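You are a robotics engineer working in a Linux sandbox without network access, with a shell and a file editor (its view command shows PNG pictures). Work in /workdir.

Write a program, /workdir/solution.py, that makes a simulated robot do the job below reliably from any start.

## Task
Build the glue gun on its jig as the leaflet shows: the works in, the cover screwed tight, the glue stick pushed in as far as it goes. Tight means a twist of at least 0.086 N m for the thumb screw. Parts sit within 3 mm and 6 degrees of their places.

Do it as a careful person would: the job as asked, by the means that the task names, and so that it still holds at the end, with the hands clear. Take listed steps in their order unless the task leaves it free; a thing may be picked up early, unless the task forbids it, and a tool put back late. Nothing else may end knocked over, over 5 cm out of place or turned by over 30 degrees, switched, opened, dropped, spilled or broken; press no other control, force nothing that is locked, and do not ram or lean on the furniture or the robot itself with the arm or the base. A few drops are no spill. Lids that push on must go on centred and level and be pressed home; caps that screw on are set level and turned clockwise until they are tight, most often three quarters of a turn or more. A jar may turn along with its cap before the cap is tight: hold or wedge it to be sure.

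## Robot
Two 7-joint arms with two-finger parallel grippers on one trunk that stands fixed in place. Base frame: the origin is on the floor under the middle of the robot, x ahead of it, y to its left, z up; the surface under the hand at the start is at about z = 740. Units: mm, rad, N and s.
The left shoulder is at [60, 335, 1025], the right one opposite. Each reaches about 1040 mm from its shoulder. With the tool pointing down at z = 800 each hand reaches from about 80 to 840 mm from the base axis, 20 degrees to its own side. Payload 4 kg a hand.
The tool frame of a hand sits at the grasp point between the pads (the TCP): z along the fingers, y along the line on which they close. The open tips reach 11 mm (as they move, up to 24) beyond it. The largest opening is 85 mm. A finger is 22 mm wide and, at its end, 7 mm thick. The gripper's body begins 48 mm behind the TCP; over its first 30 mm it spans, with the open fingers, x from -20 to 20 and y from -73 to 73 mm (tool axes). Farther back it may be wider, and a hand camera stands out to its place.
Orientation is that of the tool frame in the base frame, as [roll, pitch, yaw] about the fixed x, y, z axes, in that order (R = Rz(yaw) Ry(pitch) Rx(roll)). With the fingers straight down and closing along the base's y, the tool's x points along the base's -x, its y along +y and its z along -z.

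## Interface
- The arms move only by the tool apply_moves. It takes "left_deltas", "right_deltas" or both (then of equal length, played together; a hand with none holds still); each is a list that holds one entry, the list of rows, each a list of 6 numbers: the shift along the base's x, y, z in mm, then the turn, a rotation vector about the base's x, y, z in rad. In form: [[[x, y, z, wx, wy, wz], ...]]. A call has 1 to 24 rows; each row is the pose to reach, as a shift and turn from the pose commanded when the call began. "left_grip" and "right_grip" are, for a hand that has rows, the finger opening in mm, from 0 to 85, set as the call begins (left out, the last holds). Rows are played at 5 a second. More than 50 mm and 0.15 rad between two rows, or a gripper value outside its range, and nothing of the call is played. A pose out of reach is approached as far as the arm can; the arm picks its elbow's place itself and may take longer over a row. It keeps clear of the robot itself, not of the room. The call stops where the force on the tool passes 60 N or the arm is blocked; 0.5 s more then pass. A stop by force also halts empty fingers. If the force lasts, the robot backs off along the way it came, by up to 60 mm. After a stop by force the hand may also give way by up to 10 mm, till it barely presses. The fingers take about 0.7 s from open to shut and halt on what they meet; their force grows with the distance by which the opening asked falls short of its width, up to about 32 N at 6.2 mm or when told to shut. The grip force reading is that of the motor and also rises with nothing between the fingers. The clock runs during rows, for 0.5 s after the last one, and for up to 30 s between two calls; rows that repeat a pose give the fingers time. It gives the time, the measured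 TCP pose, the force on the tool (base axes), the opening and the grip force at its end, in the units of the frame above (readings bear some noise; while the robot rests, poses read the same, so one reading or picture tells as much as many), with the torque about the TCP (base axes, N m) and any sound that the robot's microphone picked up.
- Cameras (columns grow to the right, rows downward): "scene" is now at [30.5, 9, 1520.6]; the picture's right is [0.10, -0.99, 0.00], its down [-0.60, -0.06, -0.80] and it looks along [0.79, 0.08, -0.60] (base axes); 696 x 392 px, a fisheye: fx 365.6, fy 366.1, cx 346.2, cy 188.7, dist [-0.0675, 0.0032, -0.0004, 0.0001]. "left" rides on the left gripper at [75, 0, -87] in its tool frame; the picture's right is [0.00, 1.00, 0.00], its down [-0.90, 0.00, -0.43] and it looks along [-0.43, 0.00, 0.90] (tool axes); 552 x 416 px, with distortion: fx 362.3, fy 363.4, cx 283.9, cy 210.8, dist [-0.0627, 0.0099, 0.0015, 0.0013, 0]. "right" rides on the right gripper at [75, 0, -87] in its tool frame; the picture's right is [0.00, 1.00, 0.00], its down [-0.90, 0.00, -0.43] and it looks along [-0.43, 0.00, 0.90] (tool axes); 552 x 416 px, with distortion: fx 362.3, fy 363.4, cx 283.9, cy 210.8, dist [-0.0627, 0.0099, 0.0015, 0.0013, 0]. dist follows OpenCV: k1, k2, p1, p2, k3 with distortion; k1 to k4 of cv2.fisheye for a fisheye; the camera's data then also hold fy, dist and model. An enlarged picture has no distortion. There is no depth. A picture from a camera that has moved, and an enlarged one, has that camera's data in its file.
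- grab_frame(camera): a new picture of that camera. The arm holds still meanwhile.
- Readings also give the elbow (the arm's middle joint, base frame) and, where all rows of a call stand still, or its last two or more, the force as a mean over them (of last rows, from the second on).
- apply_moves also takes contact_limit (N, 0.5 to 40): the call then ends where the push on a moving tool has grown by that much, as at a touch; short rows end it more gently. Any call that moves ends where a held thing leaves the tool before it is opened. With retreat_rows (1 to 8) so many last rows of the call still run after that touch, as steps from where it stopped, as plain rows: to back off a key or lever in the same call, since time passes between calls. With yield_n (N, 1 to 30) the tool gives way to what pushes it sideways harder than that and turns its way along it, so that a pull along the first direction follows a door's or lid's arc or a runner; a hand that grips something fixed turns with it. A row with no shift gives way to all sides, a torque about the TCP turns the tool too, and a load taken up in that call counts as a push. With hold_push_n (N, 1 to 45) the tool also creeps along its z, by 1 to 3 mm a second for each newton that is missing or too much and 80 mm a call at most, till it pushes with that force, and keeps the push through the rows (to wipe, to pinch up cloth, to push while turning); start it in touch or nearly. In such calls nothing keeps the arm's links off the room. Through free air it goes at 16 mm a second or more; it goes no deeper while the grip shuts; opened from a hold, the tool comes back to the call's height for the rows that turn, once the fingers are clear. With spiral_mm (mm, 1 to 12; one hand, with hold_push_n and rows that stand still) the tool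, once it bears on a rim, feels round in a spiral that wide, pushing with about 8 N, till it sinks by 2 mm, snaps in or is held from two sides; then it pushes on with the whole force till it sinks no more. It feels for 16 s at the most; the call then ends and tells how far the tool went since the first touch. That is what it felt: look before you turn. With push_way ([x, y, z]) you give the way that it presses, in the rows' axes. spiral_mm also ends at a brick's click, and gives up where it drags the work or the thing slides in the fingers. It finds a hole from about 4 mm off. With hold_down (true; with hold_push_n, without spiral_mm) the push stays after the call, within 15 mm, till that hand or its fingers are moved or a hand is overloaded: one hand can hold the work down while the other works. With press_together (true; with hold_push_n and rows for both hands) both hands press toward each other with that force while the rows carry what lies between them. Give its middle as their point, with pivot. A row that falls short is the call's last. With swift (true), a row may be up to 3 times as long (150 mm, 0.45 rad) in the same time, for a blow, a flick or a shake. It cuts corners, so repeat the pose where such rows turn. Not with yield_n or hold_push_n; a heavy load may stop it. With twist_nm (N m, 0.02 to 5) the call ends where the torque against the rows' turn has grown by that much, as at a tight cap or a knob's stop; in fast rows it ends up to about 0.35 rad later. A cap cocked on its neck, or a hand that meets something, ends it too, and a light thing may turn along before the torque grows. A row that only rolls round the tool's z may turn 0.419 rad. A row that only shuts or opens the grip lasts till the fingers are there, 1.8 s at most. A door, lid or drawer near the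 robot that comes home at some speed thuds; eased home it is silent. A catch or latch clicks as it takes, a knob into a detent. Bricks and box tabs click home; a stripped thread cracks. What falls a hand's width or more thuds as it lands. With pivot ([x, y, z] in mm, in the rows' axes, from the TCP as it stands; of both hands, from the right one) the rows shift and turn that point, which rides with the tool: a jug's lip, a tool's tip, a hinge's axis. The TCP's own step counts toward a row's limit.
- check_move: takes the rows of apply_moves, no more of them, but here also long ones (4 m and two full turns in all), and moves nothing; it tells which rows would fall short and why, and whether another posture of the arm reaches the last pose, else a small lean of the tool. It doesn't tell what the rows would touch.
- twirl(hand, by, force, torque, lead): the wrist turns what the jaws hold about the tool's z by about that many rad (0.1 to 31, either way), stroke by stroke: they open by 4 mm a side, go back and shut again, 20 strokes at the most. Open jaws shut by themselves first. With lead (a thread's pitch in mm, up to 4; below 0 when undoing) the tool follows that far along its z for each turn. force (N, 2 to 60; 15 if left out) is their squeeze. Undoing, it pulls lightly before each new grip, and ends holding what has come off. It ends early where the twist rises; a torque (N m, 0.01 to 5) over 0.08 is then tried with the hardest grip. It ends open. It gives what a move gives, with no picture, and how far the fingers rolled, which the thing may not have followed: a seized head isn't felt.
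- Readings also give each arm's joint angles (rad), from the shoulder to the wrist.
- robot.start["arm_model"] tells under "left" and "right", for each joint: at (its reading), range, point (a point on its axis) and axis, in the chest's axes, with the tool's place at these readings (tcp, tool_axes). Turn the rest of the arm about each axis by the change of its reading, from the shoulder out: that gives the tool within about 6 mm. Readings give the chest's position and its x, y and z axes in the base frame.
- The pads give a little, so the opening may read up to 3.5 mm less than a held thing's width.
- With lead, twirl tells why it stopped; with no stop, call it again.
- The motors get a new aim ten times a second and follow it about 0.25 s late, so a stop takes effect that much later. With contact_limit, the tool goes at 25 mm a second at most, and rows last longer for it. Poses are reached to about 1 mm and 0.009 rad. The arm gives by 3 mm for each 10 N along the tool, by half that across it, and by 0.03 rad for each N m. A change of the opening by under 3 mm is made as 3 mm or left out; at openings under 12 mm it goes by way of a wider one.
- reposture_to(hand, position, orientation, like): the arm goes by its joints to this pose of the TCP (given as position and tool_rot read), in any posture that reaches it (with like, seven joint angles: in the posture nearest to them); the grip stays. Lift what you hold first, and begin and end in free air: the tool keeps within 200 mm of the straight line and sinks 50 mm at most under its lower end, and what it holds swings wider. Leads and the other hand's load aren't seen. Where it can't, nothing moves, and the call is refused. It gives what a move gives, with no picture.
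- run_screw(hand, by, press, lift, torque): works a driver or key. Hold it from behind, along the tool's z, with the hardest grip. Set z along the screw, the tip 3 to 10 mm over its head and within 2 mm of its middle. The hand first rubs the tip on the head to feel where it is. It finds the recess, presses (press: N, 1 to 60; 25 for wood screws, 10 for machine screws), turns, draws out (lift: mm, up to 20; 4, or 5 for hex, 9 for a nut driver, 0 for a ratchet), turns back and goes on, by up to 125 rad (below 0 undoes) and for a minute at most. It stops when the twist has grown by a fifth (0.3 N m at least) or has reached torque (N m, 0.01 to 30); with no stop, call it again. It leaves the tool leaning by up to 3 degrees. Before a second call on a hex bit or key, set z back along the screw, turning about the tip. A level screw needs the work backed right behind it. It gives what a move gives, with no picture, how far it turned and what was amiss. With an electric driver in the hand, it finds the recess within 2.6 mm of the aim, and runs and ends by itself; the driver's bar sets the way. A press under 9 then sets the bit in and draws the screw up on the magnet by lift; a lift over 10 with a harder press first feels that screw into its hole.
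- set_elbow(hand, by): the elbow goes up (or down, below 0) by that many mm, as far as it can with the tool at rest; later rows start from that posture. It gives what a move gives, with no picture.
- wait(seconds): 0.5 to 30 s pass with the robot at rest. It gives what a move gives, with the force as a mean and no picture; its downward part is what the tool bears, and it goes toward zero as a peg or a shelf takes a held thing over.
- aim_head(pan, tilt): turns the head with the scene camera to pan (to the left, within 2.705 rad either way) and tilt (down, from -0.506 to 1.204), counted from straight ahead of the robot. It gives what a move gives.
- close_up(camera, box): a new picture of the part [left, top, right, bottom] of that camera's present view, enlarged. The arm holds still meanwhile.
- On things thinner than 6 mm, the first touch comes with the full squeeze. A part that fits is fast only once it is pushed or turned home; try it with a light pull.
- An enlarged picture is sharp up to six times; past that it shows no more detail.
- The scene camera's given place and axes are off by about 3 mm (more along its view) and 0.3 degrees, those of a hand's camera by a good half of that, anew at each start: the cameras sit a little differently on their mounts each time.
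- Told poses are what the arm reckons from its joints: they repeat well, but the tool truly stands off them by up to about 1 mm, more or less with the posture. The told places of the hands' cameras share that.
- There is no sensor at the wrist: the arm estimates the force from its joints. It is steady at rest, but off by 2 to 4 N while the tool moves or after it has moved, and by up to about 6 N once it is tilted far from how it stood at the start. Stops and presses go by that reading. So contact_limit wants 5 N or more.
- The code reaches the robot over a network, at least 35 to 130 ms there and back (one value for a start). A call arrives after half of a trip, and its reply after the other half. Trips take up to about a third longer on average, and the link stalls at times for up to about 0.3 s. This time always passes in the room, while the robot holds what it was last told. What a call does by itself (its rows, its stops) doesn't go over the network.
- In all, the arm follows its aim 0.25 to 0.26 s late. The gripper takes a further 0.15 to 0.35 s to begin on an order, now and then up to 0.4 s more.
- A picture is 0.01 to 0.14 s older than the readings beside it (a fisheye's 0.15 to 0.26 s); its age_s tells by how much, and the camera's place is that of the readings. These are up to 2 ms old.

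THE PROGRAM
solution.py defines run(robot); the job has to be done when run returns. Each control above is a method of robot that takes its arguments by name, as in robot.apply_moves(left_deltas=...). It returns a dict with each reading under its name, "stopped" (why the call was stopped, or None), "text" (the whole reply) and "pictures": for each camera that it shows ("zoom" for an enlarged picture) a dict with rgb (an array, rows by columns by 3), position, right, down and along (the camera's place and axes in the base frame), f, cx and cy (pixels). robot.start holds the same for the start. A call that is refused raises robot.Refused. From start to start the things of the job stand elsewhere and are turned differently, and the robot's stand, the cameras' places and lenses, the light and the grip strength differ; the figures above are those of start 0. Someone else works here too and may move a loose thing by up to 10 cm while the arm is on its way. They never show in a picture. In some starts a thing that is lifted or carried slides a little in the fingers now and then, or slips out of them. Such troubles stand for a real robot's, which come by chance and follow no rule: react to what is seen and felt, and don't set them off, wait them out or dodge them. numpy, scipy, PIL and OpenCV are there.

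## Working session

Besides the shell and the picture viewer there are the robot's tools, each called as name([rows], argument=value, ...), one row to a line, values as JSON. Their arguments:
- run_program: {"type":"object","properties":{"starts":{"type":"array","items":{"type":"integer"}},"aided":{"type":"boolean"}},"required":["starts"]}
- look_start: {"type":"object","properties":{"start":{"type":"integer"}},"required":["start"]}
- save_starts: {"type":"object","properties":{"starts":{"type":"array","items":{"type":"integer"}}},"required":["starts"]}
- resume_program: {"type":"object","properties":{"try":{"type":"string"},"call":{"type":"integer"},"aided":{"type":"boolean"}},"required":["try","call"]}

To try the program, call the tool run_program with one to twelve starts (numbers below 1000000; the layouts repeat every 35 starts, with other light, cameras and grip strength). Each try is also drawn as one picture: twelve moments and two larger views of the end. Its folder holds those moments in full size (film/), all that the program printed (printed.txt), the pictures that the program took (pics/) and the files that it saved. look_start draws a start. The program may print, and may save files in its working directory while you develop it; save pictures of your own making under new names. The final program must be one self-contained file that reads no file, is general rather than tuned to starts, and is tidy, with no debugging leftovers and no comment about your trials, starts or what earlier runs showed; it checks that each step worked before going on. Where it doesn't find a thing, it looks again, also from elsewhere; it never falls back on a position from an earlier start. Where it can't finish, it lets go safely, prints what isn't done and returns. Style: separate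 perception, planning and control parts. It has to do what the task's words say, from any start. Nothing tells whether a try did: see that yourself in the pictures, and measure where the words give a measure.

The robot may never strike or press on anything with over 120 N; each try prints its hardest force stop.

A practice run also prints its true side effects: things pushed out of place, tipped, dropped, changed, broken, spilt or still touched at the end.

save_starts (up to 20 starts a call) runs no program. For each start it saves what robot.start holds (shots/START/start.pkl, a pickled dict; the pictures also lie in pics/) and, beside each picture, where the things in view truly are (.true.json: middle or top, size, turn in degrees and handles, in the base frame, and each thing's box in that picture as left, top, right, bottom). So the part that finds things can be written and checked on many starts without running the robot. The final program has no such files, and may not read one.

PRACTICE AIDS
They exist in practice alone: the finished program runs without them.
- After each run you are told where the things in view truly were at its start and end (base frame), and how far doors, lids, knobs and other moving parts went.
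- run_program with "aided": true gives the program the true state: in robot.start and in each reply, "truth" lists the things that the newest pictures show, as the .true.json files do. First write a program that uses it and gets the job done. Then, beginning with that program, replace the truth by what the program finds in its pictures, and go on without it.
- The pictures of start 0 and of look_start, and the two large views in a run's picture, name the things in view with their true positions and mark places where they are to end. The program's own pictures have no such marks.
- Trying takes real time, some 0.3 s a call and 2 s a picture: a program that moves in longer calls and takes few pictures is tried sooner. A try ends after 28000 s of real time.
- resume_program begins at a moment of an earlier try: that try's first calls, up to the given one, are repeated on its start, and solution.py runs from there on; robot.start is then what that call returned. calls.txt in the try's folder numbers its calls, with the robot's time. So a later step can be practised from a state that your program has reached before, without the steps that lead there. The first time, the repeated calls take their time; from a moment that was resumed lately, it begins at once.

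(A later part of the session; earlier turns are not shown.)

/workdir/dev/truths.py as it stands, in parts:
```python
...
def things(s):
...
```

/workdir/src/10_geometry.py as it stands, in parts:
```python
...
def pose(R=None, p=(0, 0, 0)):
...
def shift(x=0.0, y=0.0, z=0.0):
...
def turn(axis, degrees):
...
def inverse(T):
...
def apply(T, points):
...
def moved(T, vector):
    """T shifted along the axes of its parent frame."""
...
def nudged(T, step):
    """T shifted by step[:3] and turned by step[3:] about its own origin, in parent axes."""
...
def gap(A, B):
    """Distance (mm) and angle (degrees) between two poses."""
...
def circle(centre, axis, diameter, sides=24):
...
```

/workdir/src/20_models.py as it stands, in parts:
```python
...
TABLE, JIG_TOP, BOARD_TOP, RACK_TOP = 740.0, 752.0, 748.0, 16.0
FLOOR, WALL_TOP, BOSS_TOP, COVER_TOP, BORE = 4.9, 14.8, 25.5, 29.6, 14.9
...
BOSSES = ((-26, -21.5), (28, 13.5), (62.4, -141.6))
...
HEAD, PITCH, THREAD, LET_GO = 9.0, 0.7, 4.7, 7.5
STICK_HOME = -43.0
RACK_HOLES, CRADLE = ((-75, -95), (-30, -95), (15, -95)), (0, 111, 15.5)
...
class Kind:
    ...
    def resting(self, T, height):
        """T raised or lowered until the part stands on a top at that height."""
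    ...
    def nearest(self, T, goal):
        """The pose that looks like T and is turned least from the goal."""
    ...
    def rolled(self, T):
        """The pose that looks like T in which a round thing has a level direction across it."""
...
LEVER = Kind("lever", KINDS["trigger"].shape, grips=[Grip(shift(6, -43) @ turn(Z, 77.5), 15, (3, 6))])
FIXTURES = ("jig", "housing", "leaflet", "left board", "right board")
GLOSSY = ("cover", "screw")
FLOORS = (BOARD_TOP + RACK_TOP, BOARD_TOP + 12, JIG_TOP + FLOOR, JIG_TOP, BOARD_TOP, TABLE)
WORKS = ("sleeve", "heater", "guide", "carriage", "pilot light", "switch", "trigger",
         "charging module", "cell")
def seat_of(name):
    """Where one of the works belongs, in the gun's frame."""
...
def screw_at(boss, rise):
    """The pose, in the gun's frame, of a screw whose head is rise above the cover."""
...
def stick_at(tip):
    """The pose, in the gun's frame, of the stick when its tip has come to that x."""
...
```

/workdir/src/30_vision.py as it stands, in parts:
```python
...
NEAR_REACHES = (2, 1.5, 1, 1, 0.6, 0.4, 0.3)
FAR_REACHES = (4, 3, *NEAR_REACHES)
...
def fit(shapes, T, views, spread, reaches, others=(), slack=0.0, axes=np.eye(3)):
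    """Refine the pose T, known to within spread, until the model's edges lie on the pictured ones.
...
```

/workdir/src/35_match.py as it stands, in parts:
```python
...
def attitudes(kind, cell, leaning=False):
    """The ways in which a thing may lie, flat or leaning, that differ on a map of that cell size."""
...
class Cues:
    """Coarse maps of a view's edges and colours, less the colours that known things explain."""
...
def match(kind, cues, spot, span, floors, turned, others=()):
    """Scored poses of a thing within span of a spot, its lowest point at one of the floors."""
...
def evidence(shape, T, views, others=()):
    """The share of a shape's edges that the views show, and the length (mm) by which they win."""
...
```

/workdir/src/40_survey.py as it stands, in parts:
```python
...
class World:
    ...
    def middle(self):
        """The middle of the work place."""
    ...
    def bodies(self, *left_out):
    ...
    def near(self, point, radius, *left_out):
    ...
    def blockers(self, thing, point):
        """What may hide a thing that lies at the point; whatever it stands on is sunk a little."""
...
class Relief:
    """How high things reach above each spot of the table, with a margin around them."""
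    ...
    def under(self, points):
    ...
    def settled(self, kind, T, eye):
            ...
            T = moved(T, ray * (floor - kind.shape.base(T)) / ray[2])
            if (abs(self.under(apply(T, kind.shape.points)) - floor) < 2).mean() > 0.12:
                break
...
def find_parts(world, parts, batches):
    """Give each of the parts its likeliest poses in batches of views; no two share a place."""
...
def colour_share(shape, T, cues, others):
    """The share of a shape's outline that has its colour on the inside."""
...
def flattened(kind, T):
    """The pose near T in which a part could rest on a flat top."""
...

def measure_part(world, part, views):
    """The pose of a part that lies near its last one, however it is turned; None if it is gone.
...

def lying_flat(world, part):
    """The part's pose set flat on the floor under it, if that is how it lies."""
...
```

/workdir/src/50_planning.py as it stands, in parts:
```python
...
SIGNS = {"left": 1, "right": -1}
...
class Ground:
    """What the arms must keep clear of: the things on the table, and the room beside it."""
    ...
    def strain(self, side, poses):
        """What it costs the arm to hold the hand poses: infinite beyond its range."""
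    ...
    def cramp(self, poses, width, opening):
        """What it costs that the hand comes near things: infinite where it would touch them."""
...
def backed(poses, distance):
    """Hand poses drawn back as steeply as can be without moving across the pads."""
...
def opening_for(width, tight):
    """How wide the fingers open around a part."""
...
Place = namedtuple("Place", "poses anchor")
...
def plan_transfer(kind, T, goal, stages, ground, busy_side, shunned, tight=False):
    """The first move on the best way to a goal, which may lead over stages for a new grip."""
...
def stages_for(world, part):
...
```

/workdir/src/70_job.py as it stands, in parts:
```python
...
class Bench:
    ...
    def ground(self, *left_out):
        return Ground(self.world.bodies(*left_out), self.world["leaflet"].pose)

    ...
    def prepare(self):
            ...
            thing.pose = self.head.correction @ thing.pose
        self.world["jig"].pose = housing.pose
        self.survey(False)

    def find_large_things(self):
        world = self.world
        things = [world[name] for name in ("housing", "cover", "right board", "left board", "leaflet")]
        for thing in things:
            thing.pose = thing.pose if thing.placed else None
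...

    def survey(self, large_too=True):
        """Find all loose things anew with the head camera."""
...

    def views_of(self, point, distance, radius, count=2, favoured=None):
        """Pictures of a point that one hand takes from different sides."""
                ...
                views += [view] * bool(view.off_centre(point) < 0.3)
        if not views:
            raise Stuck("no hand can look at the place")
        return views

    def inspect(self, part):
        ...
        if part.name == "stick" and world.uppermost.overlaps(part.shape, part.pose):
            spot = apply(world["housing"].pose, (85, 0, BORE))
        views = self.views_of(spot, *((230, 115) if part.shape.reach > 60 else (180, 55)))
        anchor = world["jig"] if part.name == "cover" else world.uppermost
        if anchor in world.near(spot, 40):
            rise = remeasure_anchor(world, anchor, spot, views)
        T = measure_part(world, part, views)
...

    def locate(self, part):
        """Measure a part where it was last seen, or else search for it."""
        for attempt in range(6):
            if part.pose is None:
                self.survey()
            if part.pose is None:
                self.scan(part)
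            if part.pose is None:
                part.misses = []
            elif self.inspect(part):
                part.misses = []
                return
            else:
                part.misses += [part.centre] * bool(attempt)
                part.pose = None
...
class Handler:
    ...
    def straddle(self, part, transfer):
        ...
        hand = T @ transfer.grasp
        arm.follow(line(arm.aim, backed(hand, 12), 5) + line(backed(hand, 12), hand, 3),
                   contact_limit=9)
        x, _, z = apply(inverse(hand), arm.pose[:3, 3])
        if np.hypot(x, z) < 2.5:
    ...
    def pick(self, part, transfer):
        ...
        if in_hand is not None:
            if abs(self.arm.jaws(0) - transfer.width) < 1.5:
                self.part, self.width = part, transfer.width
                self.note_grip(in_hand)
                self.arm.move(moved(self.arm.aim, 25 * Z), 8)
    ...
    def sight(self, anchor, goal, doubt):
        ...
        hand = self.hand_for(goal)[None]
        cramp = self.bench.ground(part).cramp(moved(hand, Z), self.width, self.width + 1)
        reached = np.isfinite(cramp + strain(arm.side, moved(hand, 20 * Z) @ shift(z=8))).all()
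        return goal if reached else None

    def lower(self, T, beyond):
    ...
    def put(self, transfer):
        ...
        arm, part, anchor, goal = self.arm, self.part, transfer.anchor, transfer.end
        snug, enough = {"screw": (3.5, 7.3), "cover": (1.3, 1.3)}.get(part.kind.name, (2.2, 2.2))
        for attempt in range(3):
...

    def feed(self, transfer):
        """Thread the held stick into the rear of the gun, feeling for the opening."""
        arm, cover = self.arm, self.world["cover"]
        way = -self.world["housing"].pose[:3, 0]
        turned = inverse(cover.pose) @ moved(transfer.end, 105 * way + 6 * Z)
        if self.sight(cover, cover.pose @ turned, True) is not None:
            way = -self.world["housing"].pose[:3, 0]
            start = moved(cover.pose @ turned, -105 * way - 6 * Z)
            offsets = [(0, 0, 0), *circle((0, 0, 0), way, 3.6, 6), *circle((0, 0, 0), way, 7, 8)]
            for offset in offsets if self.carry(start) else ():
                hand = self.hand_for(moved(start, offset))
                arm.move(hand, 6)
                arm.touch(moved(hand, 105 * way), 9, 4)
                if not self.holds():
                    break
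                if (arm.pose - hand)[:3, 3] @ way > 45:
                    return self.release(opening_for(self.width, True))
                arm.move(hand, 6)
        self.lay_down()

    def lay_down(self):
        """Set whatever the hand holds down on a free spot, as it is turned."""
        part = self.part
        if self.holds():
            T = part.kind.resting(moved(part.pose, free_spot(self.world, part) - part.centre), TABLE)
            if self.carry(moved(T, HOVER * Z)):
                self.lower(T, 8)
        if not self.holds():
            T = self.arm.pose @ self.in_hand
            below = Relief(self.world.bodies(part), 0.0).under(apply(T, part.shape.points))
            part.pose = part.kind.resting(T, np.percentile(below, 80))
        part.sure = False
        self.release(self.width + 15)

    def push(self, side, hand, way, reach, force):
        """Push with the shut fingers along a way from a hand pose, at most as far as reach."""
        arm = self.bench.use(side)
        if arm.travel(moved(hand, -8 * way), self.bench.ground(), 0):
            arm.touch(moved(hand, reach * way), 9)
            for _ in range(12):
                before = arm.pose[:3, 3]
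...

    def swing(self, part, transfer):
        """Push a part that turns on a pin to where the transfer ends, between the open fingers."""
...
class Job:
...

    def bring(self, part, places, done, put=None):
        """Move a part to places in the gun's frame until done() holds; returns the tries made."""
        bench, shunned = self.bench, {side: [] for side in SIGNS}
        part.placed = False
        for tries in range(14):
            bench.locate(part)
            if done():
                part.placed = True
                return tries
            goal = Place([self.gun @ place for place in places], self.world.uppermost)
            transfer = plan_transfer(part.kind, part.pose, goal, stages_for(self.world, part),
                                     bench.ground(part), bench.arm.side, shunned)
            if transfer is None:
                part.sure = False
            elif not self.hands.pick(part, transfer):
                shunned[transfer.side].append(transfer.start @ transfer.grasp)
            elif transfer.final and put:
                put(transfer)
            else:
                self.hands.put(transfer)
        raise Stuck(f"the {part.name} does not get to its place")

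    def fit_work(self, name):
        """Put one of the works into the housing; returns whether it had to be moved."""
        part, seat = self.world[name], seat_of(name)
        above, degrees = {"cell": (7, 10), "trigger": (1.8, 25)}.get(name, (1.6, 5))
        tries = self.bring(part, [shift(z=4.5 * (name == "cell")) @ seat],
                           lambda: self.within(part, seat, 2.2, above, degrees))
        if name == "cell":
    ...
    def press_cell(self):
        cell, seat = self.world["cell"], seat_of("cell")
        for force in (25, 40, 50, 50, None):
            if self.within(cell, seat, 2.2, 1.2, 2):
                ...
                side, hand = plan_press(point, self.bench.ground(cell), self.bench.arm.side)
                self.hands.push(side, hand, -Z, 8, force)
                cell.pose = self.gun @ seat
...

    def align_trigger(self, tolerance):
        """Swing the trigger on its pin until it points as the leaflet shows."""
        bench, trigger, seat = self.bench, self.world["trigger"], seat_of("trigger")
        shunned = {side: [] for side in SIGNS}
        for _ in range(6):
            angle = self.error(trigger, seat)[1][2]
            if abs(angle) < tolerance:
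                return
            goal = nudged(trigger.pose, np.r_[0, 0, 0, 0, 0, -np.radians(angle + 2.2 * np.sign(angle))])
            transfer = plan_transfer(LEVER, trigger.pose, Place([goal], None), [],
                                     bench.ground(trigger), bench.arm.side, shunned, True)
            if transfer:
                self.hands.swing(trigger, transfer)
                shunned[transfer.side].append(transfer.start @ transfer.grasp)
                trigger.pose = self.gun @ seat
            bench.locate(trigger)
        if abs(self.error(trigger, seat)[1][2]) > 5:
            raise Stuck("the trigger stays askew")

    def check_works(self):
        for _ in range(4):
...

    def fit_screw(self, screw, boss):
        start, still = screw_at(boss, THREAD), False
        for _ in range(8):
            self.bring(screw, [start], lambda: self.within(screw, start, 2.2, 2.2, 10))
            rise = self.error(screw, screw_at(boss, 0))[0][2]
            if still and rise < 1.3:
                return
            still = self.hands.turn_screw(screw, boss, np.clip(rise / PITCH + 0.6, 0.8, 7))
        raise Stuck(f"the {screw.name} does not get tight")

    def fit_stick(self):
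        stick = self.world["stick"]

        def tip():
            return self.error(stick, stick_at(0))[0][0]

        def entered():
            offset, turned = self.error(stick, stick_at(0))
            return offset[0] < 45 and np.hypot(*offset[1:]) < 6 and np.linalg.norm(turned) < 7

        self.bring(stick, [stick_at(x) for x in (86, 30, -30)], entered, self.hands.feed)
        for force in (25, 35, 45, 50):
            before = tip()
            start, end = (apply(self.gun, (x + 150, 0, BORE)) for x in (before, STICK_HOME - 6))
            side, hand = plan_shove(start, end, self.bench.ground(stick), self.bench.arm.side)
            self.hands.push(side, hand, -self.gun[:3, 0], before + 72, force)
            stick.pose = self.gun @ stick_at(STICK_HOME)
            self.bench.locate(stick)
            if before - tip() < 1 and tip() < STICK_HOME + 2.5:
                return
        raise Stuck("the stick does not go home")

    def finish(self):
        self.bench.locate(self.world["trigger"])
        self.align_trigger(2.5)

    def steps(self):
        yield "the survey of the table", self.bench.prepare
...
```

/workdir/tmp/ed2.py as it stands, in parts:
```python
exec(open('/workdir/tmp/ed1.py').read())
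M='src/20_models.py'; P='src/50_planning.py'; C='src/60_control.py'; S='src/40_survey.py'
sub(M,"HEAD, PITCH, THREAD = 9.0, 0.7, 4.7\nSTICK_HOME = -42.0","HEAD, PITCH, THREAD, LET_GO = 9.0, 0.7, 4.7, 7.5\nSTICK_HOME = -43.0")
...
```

```bash
cd /workdir; cat > tmp/ed3.py <<'E'
exec(open('/workdir/tmp/ed1.py').read())
M='src/20_models.py'; P='src/50_planning.py'; C='src/60_control.py'; S='src/40_survey.py'; J='src/70_job.py'
sub(S,"            if (abs(self.under(apply(T, kind.shape.points)) - floor) < 2).mean() > 0.12:","            borne = abs(self.under(apply(T, kind.shape.points)) - floor) < 2\n            if borne.mean() > 2.5 / max(kind.shape.reach, 20):")
cut(S,"def measure_part(","def lying_flat(",'''def seatings(world, part):
    """The poses near a part's last one in which the gun holds it: on a pin, in a hole or a bore."""
    poses = []
    if part.name == "trigger":
        poses = [seat_of("trigger") @ turn(Z, angle) @ part.kind.rests[0] for angle in range(-28, 29, 4)]
    elif part.name == "stick" and world["cover"].placed:
        poses = [stick_at(STICK_HOME + out) for out in range(0, 100, 7)]
    elif part.kind.name == "screw" and world["cover"].placed:
        poses = [screw_at(boss, rise) for boss in BOSSES for rise in (0, 1.5, 3, THREAD, 7, 9.5)]
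    poses = [world["housing"].pose @ T for T in poses]
    return [T for T in poses
            if np.linalg.norm(apply(T, part.shape.centre) - part.centre) < 12 + part.shape.reach]


def measure_part(world, part, views):
    """The pose of a part that lies near its last one, however it is turned; None if it is gone.

    Of the poses that explain the pictures about equally well, a seated one, a flat one and the
    one in which the part was left are preferred; one that leans on nothing is unlikely.
    """
    kind, shape, spot = part.kind, part.shape, part.centre
    around, others = world.near(spot, 70, part), world.blockers(part, spot)
    known = [(t.shape, t.pose) for t in around if t.placed or t.name in FIXTURES]
    span, bottom, results = 13 + shape.reach / 5, shape.bottom(part.pose), []
    relief = Relief([(t.shape, t.pose) for t in around], 1.5)

    def note(T, odds, seated=False):
        share, length = evidence(shape, T, views, others)
        distance, angle = gap(kind.nearest(T, part.pose), part.pose)
        expected = seated or part.sure and distance < 4 and angle < 25
        results.append(((length + 10) * odds * (1 + 0.2 * expected), share, expected, T))

    def consider(T, flat, reaches=FAR_REACHES if shape.reach > 25 else NEAR_REACHES):
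        T = fit(shape, T, views, (3, 3, 3, *[1e-3 if flat else 0.15] * 2, 0.15), reaches, others, 0.4)
        note(T, 1.12 if flat else 1.0 if np.ptp(relief.under(apply(T, shape.points))) > 2 else 0.8)

    for seat in seatings(world, part):
        T = fit(shape, seat, views, (max(0.2, shape.reach / 25 - 1), 0.2, 0.5, 0.004, 0.004, 0.04),
                (FAR_REACHES if shape.reach > 60 else NEAR_REACHES), others, 0.4,
                world["housing"].pose[:3, :3])
        note(T, 1.25, True)
    shut_in = results and part.name in WORKS and world["cover"].placed
    for leaning in (False, True):
        cell = np.clip(shape.reach / 24, 0.8, 1.6) * (1.5 if leaning else 1)
        cues = [Cues(view, spot, cell, known) for view in views]
        if shut_in:
            break
        floors = np.arange(max(TABLE - 3, bottom - 0.8 * span), bottom + 0.8 * span, cell)
        found = match(kind, cues, spot, span, floors, attitudes(kind, cell, leaning),
                      () if leaning else others)
        for T in [T for _, T in found] + [flattened(kind, part.pose)] * (not leaning):
            consider(T, not leaning)
        for *_, T in sorted(results, key=lambda result: -result[0])[:2]:
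            consider(T, False)
            consider(flattened(kind, results[-1][-1]), True, NEAR_REACHES[-3:])
        if max(results, key=lambda result: result[0])[1] > 0.6 or shape.reach > 60:
            break
        spot, span, bottom = apply(found[0][1], shape.centre), 9, shape.bottom(found[0][1])
    _, share, expected, T = max(results, key=lambda result: result[0])
    glossy = kind.name == "cover" or kind.name == "screw" and world.uppermost in around
    colour = max(colour_share(shape, T, cues, others), 0.3 * glossy) + 0.2 * expected
    part.quality = share, colour, leaning
    taken = shape.reach < 60 and not expected and world.taken(shape, T, part)
    there = share > 0.3 and colour > 0.25 and share + colour > 0.85
    return kind.rolled(T) if there and not taken else None


''')
sub(M,'GLOSSY = ("cover", "screw")\n','')

sub(J,'''        return Ground(self.world.bodies(*left_out), self.world["leaflet"].pose)''','''        return Ground(self.world, *left_out)''')
sub(J,'''        self.world["jig"].pose = housing.pose
        self.survey(False)
''','''        self.world["jig"].pose = housing.pose
        for side, arm in self.arms.items():
            sign = SIGNS[side]
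            arm.home[1, 3] = sign * min(sign * arm.home[1, 3], sign * self.world.middle[1] + 420)
        self.park(*self.arms.values())
        self.find_small_things()
''')
cut(J,"    def survey(self","    def views_of(",'''    def find_small_things(self):
        world = self.world
        loose = [t for t in world.things.values() if not t.placed and t.name not in (*FIXTURES, "cover")]
        rows = ([self.head.look(world.middle + (x, y, 0), 160) for y in range(-450, 451, 150)]
                for x in (-40, -290, 150))
        find_parts(world, loose, rows)

    def survey(self, _):
        """Find all loose things anew with the head camera."""
        self.park(*self.arms.values())
        self.find_large_things()
        self.find_small_things()

    def scan(self, part):
        """Search the table for a part with the hand cameras."""
        spots = itertools.product((360, 180, 0, -180, -360), (50, -110, -250))
        find_parts(self.world, [part], (self.views_of(self.world.middle + (x, y, 0), 290, 150, 1)
                                        for y, x in spots))

''')
sub(J,'''        if not views:
            raise Stuck("no hand can look at the place")
        return views
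''','''        return views
''')
sub(J,'''        views = self.views_of(spot, *((230, 115) if part.shape.reach > 60 else (180, 55)))
''','''        views = self.views_of(spot, *((230, 115) if part.shape.reach > 60 else (180, 55)))
        if not views:
            return False
''')
sub(J,"            spot = apply(world[\"housing\"].pose, (85, 0, BORE))","            spot = apply(world[\"housing\"].pose, (105, 0, BORE))")
cut(J,"    def locate(self, part):","\n\n# =====",'''    def locate(self, part):
        """Measure a part where it was last seen, or else search for it."""
        if part.pose is not None and self.inspect(part):
            return
        for search in (self.survey, self.scan) * 2:
            part.pose = None
            search(part)
            for guess in part.guesses[:3]:
                part.pose, part.sure = guess, False
                if self.inspect(part):
                    return
        part.pose = None
        raise Stuck(f"the {part.name} is nowhere to be seen")
''')
sub(J,'''        arm.follow(line(arm.aim, backed(hand, 12), 5) + line(backed(hand, 12), hand, 3),
                   contact_limit=9)
''','''        arm.feel(line(arm.aim, backed(hand, 12), 5) + line(backed(hand, 12), hand, 3), 9)
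''')
sub(J,'''            if abs(self.arm.jaws(0) - transfer.width) < 1.5:
                self.part, self.width = part, transfer.width
''','''            width = self.arm.jaws(0)
            if abs(width - transfer.width) < 1.5 or transfer.end is None and width > 3:
                self.part, self.width = part, round(width, 0) if transfer.end is None else transfer.width
''')
sub(J,'''        cramp = self.bench.ground(part).cramp(moved(hand, Z), self.width, self.width + 1)
        reached = np.isfinite(cramp + strain(arm.side, moved(hand, 20 * Z) @ shift(z=8))).all()
        return goal if reached else None
''','''        ground = self.bench.ground(part)
        cost = (ground.cramp(moved(hand, 2 * Z), self.width, self.width + 1)
                + ground.strain(arm.side, moved(hand, 20 * Z) @ shift(z=8)))
        return goal if np.isfinite(cost).all() else None
''')
sub(J,'{"screw": (3.5, 7.3), "cover"','{"screw": (0.6, 4.0), "cover"')
cut(J,"    def feed(self","    def swing(self",'''    def feed(self, transfer):
        """Thread the held stick into the rear of the gun, feeling for the opening."""
        arm, cover = self.arm, self.world["cover"]
        over = shift(-105, 0, 6) @ inverse(self.world["housing"].pose) @ transfer.end
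        if self.sight(cover, self.world["housing"].pose @ over, True) is not None:
            gun = self.world["housing"].pose
            start, way = gun @ shift(105, 0, -6) @ over, -gun[:3, 0]
            offsets = [(0, 0, 0), *circle((0, 0, 0), way, 3.6, 6), *circle((0, 0, 0), way, 7, 8)]
            for offset in offsets if self.carry(start) else ():
                hand = self.hand_for(moved(start, offset))
                arm.move(hand, 6)
                arm.touch(moved(hand, 60 * way), 9, 4)
                if not self.holds():
                    break
                if (arm.pose - hand)[:3, 3] @ way > 45:
                    return self.drive(self.hand_for(moved(start, (STICK_OUT - STICK_HOME) * way)), way, 13)
                arm.move(hand, 6)
        self.lay_down()

    def drive(self, home, way, force):
        """Push the held stick on until it stops, the hand then being at home, and let it go."""
        arm = self.arm
        arm.move(moved(home, way * (way @ (arm.aim - home)[:3, 3])), 2)
        for more in (0, 5, 10):
            arm.touch(moved(home, 40 * way), force + more)
            if not self.holds() or way @ (home - arm.pose)[:3, 3] < 2:
                break
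        arm.move(moved(arm.aim, way * (way @ (arm.pose - arm.aim)[:3, 3])))
        self.release(opening_for(self.width, True))

    def push_stick(self, stick, transfer, force):
        """Grip the stick where it juts out of the gun, and push it further in."""
        in_hand = self.straddle(stick, transfer)
        if in_hand is not None:
            self.arm.jaws(0)
            self.part, self.width, self.in_hand = stick, transfer.width, in_hand
            self.drive(self.hand_for(transfer.end), -self.world["housing"].pose[:3, 0], force)

    def lay_down(self):
        """Set whatever the hand holds down on a free spot, the same way up."""
        part = self.part
        if self.holds():
            T = plan_rest(self.world, part, self.arm.side, self.in_hand, self.width)
            if self.carry(moved(T, HOVER * Z)):
                self.lower(T, 8)
        if not self.holds():
            T = self.arm.pose @ self.in_hand
            below = Relief(self.world.bodies(part), 0.0).under(apply(T, part.shape.points))
            part.pose = part.kind.resting(T, np.percentile(below, 80))
        part.sure = False
        self.release(self.width + 15)

    def press(self, side, hand, force):
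        """Press down with the shut fingers from a hand pose."""
        arm = self.bench.use(side)
        if arm.travel(moved(hand, 8 * Z), self.bench.ground(), 0):
            arm.touch(moved(hand, -30 * Z), force, 2)
            self.withdraw()

''')
sub(M,"STICK_HOME = -43.0","STICK_OUT, STICK_HOME = 86.0, -43.0")
cut(J,"    def bring(self","    def fit_work(",'''    def bring(self, part, places, done, put=None):
        """Move a part to places in the gun's frame until done() holds; returns the tries made."""
        bench, shunned = self.bench, {side: [] for side in SIGNS}
        part.placed = False
        for tries in range(14):
            bench.locate(part)
            if done():
                part.placed = True
                return tries
            goal = Place([self.gun @ place for place in places], self.world.uppermost)
            ground, side = bench.ground(part), bench.arm.side
            transfer = (plan_transfer(part.kind, part.pose, goal, stages_for(self.world, part),
                                      ground, side, shunned)
                        or plan_scoop(part, ground, side, shunned))
            if transfer is None:
                part.pose = None if tries % 2 else part.pose
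                part.sure = False
            elif not self.hands.pick(part, transfer):
                shunned[transfer.side].append(transfer.start @ transfer.grasp)
            elif transfer.end is None:
                self.hands.lay_down()
            elif transfer.final and put:
                put(transfer)
            else:
                self.hands.put(transfer)
        raise Stuck(f"the {part.name} does not get to its place")

''')
sub(J,"        for force in (25, 40, 50, 50, None):","        for force in (22, 32, 40, 40, 40, None):")
sub(J,"self.hands.push(side, hand, -Z, 8, force)","self.hands.press(side, hand, force)")
cut(J,"    def align_trigger(","    def check_works(",'''    def align_trigger(self, tolerance):
        """Swing the trigger on its pin until it points as the leaflet shows."""
        bench, trigger, seat = self.bench, self.world["trigger"], seat_of("trigger")
        shunned = {side: [] for side in SIGNS}
        for attempt in range(8):
            angle = self.error(trigger, seat)[1][2]
            if abs(angle) < tolerance + 0.25 * attempt:
                return
            goal = nudged(trigger.pose, np.r_[0, 0, 0, -Z * np.radians(angle + 2.2 * np.sign(angle))])
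            transfer = plan_transfer(LEVER, trigger.pose, Place([goal], None), [],
                                     bench.ground(trigger), bench.arm.side, shunned, True)
            if transfer:
                self.hands.swing(trigger, transfer)
                shunned[transfer.side].append(transfer.start @ transfer.grasp)
            bench.inspect(trigger)
        raise Stuck("the trigger stays askew")

''')
cut(J,"    def fit_screw(","    def steps(",'''    def fit_screw(self, screw, boss):
        seat, still = screw_at(boss, 0), False
        for _ in range(8):
            self.bring(screw, [screw_at(boss, LET_GO)], lambda: self.within(screw, seat, 5, 12, 20))
            rise = self.error(screw, seat)[0][2]
            if still and rise < 1.3:
                return
            still = self.hands.turn_screw(screw, boss, np.clip(rise / PITCH + 0.6, 0.8, 7))
        raise Stuck(f"the {screw.name} does not get tight")

    def fit_stick(self):
        bench, stick, home = self.bench, self.world["stick"], stick_at(STICK_HOME)
        shunned = {side: [] for side in SIGNS}

        def entered():
            offset, turned = self.error(stick, stick_at(0))
            return offset[0] < 60 and np.hypot(*offset[1:]) < 9 and np.linalg.norm(turned) < 9

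        for force in (15, 20, 25, 30, 30, None):
            self.bring(stick, [stick_at(STICK_OUT), stick_at(20), home], entered, self.hands.feed)
            if self.within(stick, home, 1.8, 3, 4):
                return
            transfer = force and plan_transfer(stick.kind, stick.pose, Place([self.gun @ home], None), [],
                                               bench.ground(stick), bench.arm.side, shunned, True)
            if transfer:
                self.hands.push_stick(stick, transfer, force)
        raise Stuck("the stick does not go home")

    def finish(self):
        if not any(self.bench.inspect(self.world["trigger"]) for _ in range(3)):
            raise Stuck("the trigger is not to be seen")
        self.align_trigger(2.5)

''')
E
python tmp/ed3.py; grep -n "misses\|\.score\|Ground(" src/*.py dev/dbg.py dev/lib.py | cut -c1-170
```

```text
src/50_planning.py:263:    ground, spot, yaws = Ground(world, part), free_spot(world, part), np.arange(-180, 180, 15)
src/70_job.py:21:        return Ground(self.world, *left_out)
dev/dbg.py:26:def snap(w): return {n: (t.pose, t.sure, t.placed, list(t.misses)) for n, t in w.things.items()}, [sh.solids[0].corners for sh, _ in w.clutter]
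dev/dbg.py:61:    record("find", views, names=[p.name for p in parts]); m = f(w, parts, views); log("find_parts", [(p.name, int(p.score), p.centre.round()) for p in parts
dev/dbg.py:135:    for n, v in RESUME["world"][0].items(): t = b.world[n]; t.pose, t.sure, t.placed, t.misses = v
dev/lib.py:37:    for n,v in snap[0].items(): t=w[n]; t.pose,t.sure,t.placed,t.misses=v
```

```bash
cd /workdir && wc -l src/*.py dev/*.py && cat dev/dbg.py && cat dev/lib.py
```

```text
    17 src/00_head.py
   251 src/10_geometry.py
   270 src/20_models.py
   138 src/30_vision.py
   192 src/35_match.py
   374 src/40_survey.py
   380 src/50_planning.py
   148 src/60_control.py
   596 src/70_job.py
    59 dev/base0.py
   142 dev/dbg.py
    35 dev/fit_fing.py
    39 dev/fit_h1.py
    44 dev/fit_housing.py
    52 dev/fit_parts.py
    49 dev/fit_right.py
    94 dev/fitlib.py
    53 dev/lib.py
    20 dev/p1.py
    16 dev/p2.py
    35 dev/p3.py
    11 dev/q1.py
    14 dev/q10.py
    14 dev/q11.py
     9 dev/q12.py
    16 dev/q2.py
    28 dev/q3.py
    26 dev/q4.py
    12 dev/q5.py
    28 dev/q6.py
    30 dev/q7.py
    37 dev/q8.py
    15 dev/q9.py
    19 dev/r1.py
     6 dev/r2.py
    10 dev/sh.py
     7 dev/show.py
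     8 dev/t.py
    19 dev/truths.py
    43 dev/vz.py
    22 dev/x1.py
    24 dev/x10.py
    31 dev/x2.py
    20 dev/x2h.py
    27 dev/x3.py
     9 dev/x4.py
    22 dev/x5.py
    19 dev/x6.py
    10 dev/x7.py
    15 dev/x8.py
    18 dev/x9.py
    14 dev/x_common.py
    42 dev/y1.py
    18 dev/z1.py
  3647 total


# ---- development hooks ----
import time, pickle, traceback, resource, base64, zlib
np.set_printoptions(precision=1, suppress=True, linewidth=200)
cv2.setNumThreads(1)
LOG = open("log.txt", "w"); REC = open("rec.pkl", "wb"); CLOCK = [0.0, 0]; PICS = []; JOB = []; T0 = time.time(); RESUME = None; LAST = None
def d6(A, B): return difference(A, B) * [1, 1, 1, 57.3, 57.3, 57.3]
def fmt(x):
    if isinstance(x, (tuple, list)): return "(" + " ".join(map(fmt, x)) + ")"
    return "%.2f" % x if isinstance(x, (float, np.floating)) else str(x)
def log(*a): print("%4d c%d" % tuple(CLOCK), *map(fmt, a), file=LOG, flush=True)
def note(view, items, tag):
    im = (np.clip(view.light * 1.3, 0, 1) ** (1 / 2.2) * 255).astype(np.uint8)
    for shape, T in items:
        t = Trace(view, shape, T)
        for u, o in zip(view.project(t.points), t.outline): cv2.circle(im, (int(u[0] * 16), int(u[1] * 16)), 12, (255, 0, 255) if o else (0, 255, 255), -1, cv2.LINE_AA, 4)
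    cv2.putText(im, "%d %s" % (len(PICS), tag), (5, 20), 0, .7, (255, 0, 0), 2); cv2.imwrite("n%03d.jpg" % len(PICS), im[..., ::-1]); PICS.append(tag); return "n%d" % (len(PICS) - 1)
def hook(owner, name):
    def deco(f):
        orig = owner[name] if isinstance(owner, dict) else getattr(owner, name)
        g = lambda *a, **k: f(orig, *a, **k)
        if isinstance(owner, dict): owner[name] = g
        else: setattr(owner, name, g)
    return deco
def snap(w): return {n: (t.pose, t.sure, t.placed, list(t.misses)) for n, t in w.things.items()}, [sh.solids[0].corners for sh, _ in w.clutter]
def record(what, views, **k):
    pickle.dump(dict(what=what, call=CLOCK[1], side=JOB[0].bench.arm.side, world=snap(JOB[0].world), views=[dict(jpg=v.jpg, gain=v.gain, pose=v.pose, focal=v.focal, middle=v.middle, hand=getattr(v, "hand", None)) for v in views], **k), REC); REC.flush()
@hook(View, "__init__")
def _(f, s, picture, correction, gain): f(s, picture, correction, gain); s.jpg, s.gain = cv2.imencode(".jpg", picture["rgb"], [cv2.IMWRITE_JPEG_QUALITY, 98, cv2.IMWRITE_JPEG_SAMPLING_FACTOR, cv2.IMWRITE_JPEG_SAMPLING_FACTOR_444])[1], gain
@hook(Arm, "look")
def _(f, s, *a): v = f(s, *a); v.hand = s.pose, s.width; return v
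class Spy:
    def __init__(self, robot): self._r = robot
    def __getattr__(self, n):
        f = getattr(self._r, n)
        if not callable(f) or n == "Refused": return f
        def g(**k):
            CLOCK[1] += 1; r = f(**k); CLOCK[0] = r.get("time", CLOCK[0])
            extra = [l for l in r["text"].split("\n") if l and not l.startswith(("left", "right", "time", "chest", "head", "stopped")) and n == "apply_moves"]
            extra = [l for l in extra if "so far" not in l]
            if r.get("stopped") and ("contact_limit" not in k or "row's line" not in r["stopped"]) or any("sound" in l or "heard" in l for l in extra): log("   !", n, str(r.get("stopped"))[:110], [l[:110] for l in extra])
            for side in SIGNS:
                if side + "_deltas" in k or k.get("hand") == side: print(CLOCK[1], side, *r[side + "_position"], *r[side + "_tool_rot"], *r[side + "_elbow"], *r[side + "_joint angles"], file=TRC, flush=True)
            return r
        return g
TRC = open("trace.txt", "w")
G = globals()
@hook(G, "measure_part")
def _(f, w, p, views):
    record("part", views, name=p.name); before = p.centre; T = f(w, p, views); P = p.pose if T is None else T
    log("  measure", p.name, "ok" if T is not None else "NOTFOUND", p.quality, "at", apply(P, p.shape.centre), "moved", apply(P, p.shape.centre) - before, "up", P[2, :3].round(2).tolist(), [note(v, [(p.shape, P)], p.name) for v in views]); return T
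@hook(G, "measure_held")
def _(f, p, hand, view, doubt):
    record("held", [view], name=p.name, doubt=doubt); T = f(p, hand, view, doubt); d = d6(inverse(hand) @ T, inverse(hand) @ p.pose); log("  held", p.quality, d, note(view, [(p.shape, T)], "held " + p.name)); return T
@hook(G, "remeasure_anchor")
def _(f, w, a, point, views):
    record("anchor", views, name=a.name, point=point); P = a.pose; r = f(w, a, point, views); log("  anchor", a.name, a.quality, d6(a.pose, P)[[0, 1, 5]], "rise", r, note(views[0], [(a.shape, a.pose)], "anchor") if a.quality[0] < .5 else ""); return r
@hook(G, "find_parts")
def _(f, w, parts, views):
    record("find", views, names=[p.name for p in parts]); m = f(w, parts, views); log("find_parts", [(p.name, int(p.score), p.centre.round()) for p in parts if p not in m], "MISSING" if m else "", [p.name for p in m]); return m
@hook(G, "plan_transfer")
def _(f, kind, *a):
    t = time.process_time(); p = f(kind, *a); tl = lambda T: int(np.degrees(np.arccos(min(1, -(T @ p.grasp)[2, 2]))))
    if p is None: record("noplan", [], name=kind.name, T=a[0], goal=a[1].poses)
    log(" plan", kind.name, p and (p.side, p.width, "final" if p.final else "stage", p.cost, tl(p.start), tl(p.end)) or "NONE", "%.1fs" % (time.process_time() - t)); return p
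@hook(G, "plan_strokes")
def _(f, *a): p = f(*a); log(" strokes", p and (p.side, p.sweep, p.tilt)); return p
@hook(G, "knurl_phase")
def _(f, view, top): record("knurl", [view], top=top); note(view, [], "knurl"); return f(view, top)
@hook(G, "alike")
def _(f, a, b): r = f(a, b); log("  alike", r, np.linalg.norm(a), np.linalg.norm(b), "n%d" % (len(PICS) - 1)); return r
@hook(Handler, "pick")
def _(f, s, part, tr):
    part.quality = None; r = f(s, part, tr); log(" pick" if r else " PICK FAILED", part.quality, "width", s.arm.width, "" if r else s.arm.last); return r
@hook(Arm, "jaws")
def _(f, s, w):
    r = f(s, w)
    if w == 0: s.last = r
    return r
Arm.last = None
@hook(Handler, "stroke")
def _(f, s, *a):
    r = f(s, *a)
    if not r: log("  STROKE FAILED", s.arm.last, s.arm.width)
    return r
@hook(Handler, "lower")
def _(f, s, T, b):
    h = f(s, T, b); log("  lower", h, "xy", d6(s.arm.pose, s.hand_for(T))[[0, 1, 3, 4, 5]], "F", s.arm.force); return h
@hook(Handler, "lay_down")
def _(f, s): log(" LAY DOWN", s.arm.width); return f(s)
TRACE = [False]
@hook(Arm, "follow")
def _(f, s, poses, *a, **k):
    r = f(s, poses, *a, **k)
    if TRACE[0] and not k.get("free"): log("    at", apply(inverse(JOB[0].gun), s.pose[:3, 3]), "F", s.force, "stop" if r else "")
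    return r
for _n in ("push", "feed", "swing"):
    @hook(Handler, _n)
    def _(f, s, *a, _n=_n): log(" " + _n); TRACE[0] = True; f(s, *a); TRACE[0] = False
@hook(Job, "error")
def _(f, s, p, place):
    e = f(s, p, place); key = (CLOCK[1], p.name)
    if np.linalg.norm(e[0]) < (160 if p.name == "stick" else 25) and key != getattr(s, "key", None): s.key = key; log("  error", p.name, e, getattr(p, "heights", ""))
    return e
@hook(Arm, "travel")
def _(f, s, goal, *a):
    r = f(s, goal, *a)
    if not r: log("  TRAVEL SHORT", s.side, d6(s.pose, goal), "goal", goal[:3, 3], np.array(posture(s.side, goal)), "roll", s.roll)
    return r
@hook(Arm, "calibrate")
def _(f, s): r = f(s); log("calibrate", s.side, r, d6(s.correction, np.eye(4)), s.gain); return r
@hook(Job, "trouble_with")
def _(f, s, action):
    r = f(s, action)
    if r:
        log("TROUBLE", "".join(traceback.format_exception(r))[-600:] if not isinstance(r, Stuck) else r)
        if not isinstance(r, Stuck) or not RETRY: raise r
    return r
RETRY = False
def slim(c): return {k: (dict(v, rgb=None) if k == "lens" else v) for k, v in c.__dict__.items() if k != "robot"}
@hook(Job, "steps")
def _(f, s):
    steps = list(f(s)); names = [n for n, _ in steps]
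    for name, step in steps[names.index(RESUME["name"]) + 1 if RESUME else 0:names.index(LAST) + 1 if LAST else None]:
        def g(name=name, step=step):
            log("==", name); step(); b = s.bench
            pickle.dump(dict(name=name, clock=list(CLOCK), world=snap(s.world), arms={k: slim(a) for k, a in b.arms.items()}, head=slim(b.head), side=b.arm.side), open("state%d.pkl" % CLOCK[1], "wb"))
        yield name, g
def revive(cls, d, robot): o = cls.__new__(cls); o.__dict__.update(d); o.robot = robot; return o
def make_job(robot):
    if not RESUME: return Job(robot)
    job = Job.__new__(Job); b = job.bench = Bench.__new__(Bench); b.robot, b.world = robot, World(); CLOCK[:] = RESUME["clock"]
    b.arms = {k: revive(Arm, d, robot) for k, d in RESUME["arms"].items()}; b.arm, b.head = b.arms[RESUME["side"]], revive(Head, RESUME["head"], robot)
    for n, v in RESUME["world"][0].items(): t = b.world[n]; t.pose, t.sure, t.placed, t.misses = v
    b.world.clutter = [(Shape([Solid(*np.split(c, 2), 0.0, "table")], (), 1000), np.eye(4)) for c in RESUME["world"][1]]
    job.world, job.hands = b.world, Handler(b); return job
def run(robot):
    job = make_job(Spy(robot)); JOB.append(job)
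    try: G.get("experiment", Job.run)(job)
    except Exception: print(traceback.format_exc()[-300:])
    log("== end"); print("t %d calls %d real %d cpu %d MB %d" % (*CLOCK, time.time() - T0, time.process_time(), resource.getrusage(0).ru_maxrss / 1024))
import glob,pickle,sys,time,os
for _f in sorted(glob.glob('/workdir/src/*.py')): exec(compile(open(_f).read(),_f,'exec'))
sys.path.insert(0,"/workdir/dev"); import vz
np.set_printoptions(precision=3,suppress=True,linewidth=160)
def toolpose(p): return pose(Rotation.from_euler('xyz',p['rpy']).as_matrix(),p['tcp'])
def rgb(view): return (np.clip(view.light,0,1)**(1/2.2)*255).astype(np.uint8)
def drawv(view,items,scale=1,others=()):
    im=cv2.resize(rgb(view),None,fx=scale,fy=scale,interpolation=cv2.INTER_CUBIC)
    for shape,T in items:
        t=Trace(view,shape,T,others)
        for u,o in zip((view.project(t.points)+.5)*scale-.5,t.outline): cv2.circle(im,(int(u[0]*16),int(u[1]*16)),12,(255,0,255) if o else (0,255,255),-1,cv2.LINE_AA,4)
    return im
TN = {"sleeve": "red stick sleeve", "carriage": "white feed carriage", "guide": "black stick guide", "heater": "heater", "pilot light": "pilot light module", "switch": "power switch",
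      "trigger": "glue gun trigger", "cell": "battery cell", "screw": "thumb screw", "stick": "long glue stick", "charging module": "charging module", "housing": "glue gun housing", "cover": "glue gun cover"}
def mkview(r,gain=1):
    P=r['pose']; v=View(dict(right=P[:3,0],down=P[:3,1],along=P[:3,2],position=P[:3,3],f=r['focal'],cx=r['middle'][0],cy=r['middle'][1],rgb=cv2.imdecode(r['png'],1)),np.eye(4),gain)
    if r['cam']!='scene' and r['tag']!='cal': v.blockers=[(finger_shape(round(r['width'])),r['hand'],.5)]
    v.tag,v.cam,v.centre=r['tag'],r['cam'],r.get('centre'); return v
def datafiles(): return {int(f.split('_start')[1].split('/')[0]):f for f in sorted(glob.glob('/workdir/runs/*/data.pkl'))}
def load(s):
    d=pickle.load(open(datafiles()[s],'rb'))
    if s==19:
        from_=pickle.load(open('/workdir/data/fix19.pkl','rb'))
        for r in d['views']:
            if r['cam']=='left' and r['tag']!='cal': r['pose']=r['hand']@from_@inverse(r['hand'])@r['pose']
    g={}; w=mkview(d['views'][0]); g['scene']=white_balance(w,np.array([400,0,740.]),(50,300))
    for cam in SIGNS: g[cam]=np.array(TABLE_TONE)/np.median(mkview([r for r in d['views'] if r['cam']==cam and r['tag']=='cal'][1]).light[20:200,230:320].reshape(-1,3),0)
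    return [mkview(r,g[r['cam']]) for r in d['views']],d['truth']
def d6(A, B): return difference(A, B) * [1, 1, 1, 57.3, 57.3, 57.3]
def records(run):
    f=open('/workdir/runs/%s/rec.pkl'%run,'rb')
    while True:
        try: yield pickle.load(f)
        except (EOFError,pickle.UnpicklingError): return
def world_of(snap):
    w=World()
    for n,v in snap[0].items(): t=w[n]; t.pose,t.sure,t.placed,t.misses=v
    w.clutter=[(Shape([Solid(*np.split(c,2),0.0,"table")],(),1000),np.eye(4)) for c in snap[1]]; return w
def views_in(r):
    out=[]
    for d in r['views']:
        P=d['pose']; v=View(dict(right=P[:3,0],down=P[:3,1],along=P[:3,2],position=P[:3,3],f=d['focal'],cx=d['middle'][0],cy=d['middle'][1],rgb=cv2.imdecode(d['jpg'],1)),np.eye(4),d['gain'])
        v.hand=d['hand']
        if v.hand: v.blockers=[(finger_shape(round(v.hand[1])),v.hand[0],.5)]
        out.append(v)
    return out
import json
def picview(run,n,gain=1):
    d=json.load(open('/workdir/runs/%s/pics/%03d_zoom.json'%(run,n))); d['rgb']=cv2.imread('/workdir/runs/%s/pics/%03d_zoom.png'%(run,n))[...,::-1]
    return View(d,np.eye(4),gain)
def wide_of(run):
    n=int(sorted(glob.glob('/workdir/runs/%s/pics/*_scene.png'%run))[1].split('/')[-1][:3])
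    g=white_balance(picview(run,n+1),np.array([400,0,740.]),(50,300)); return picview(run,n+2,g)
```

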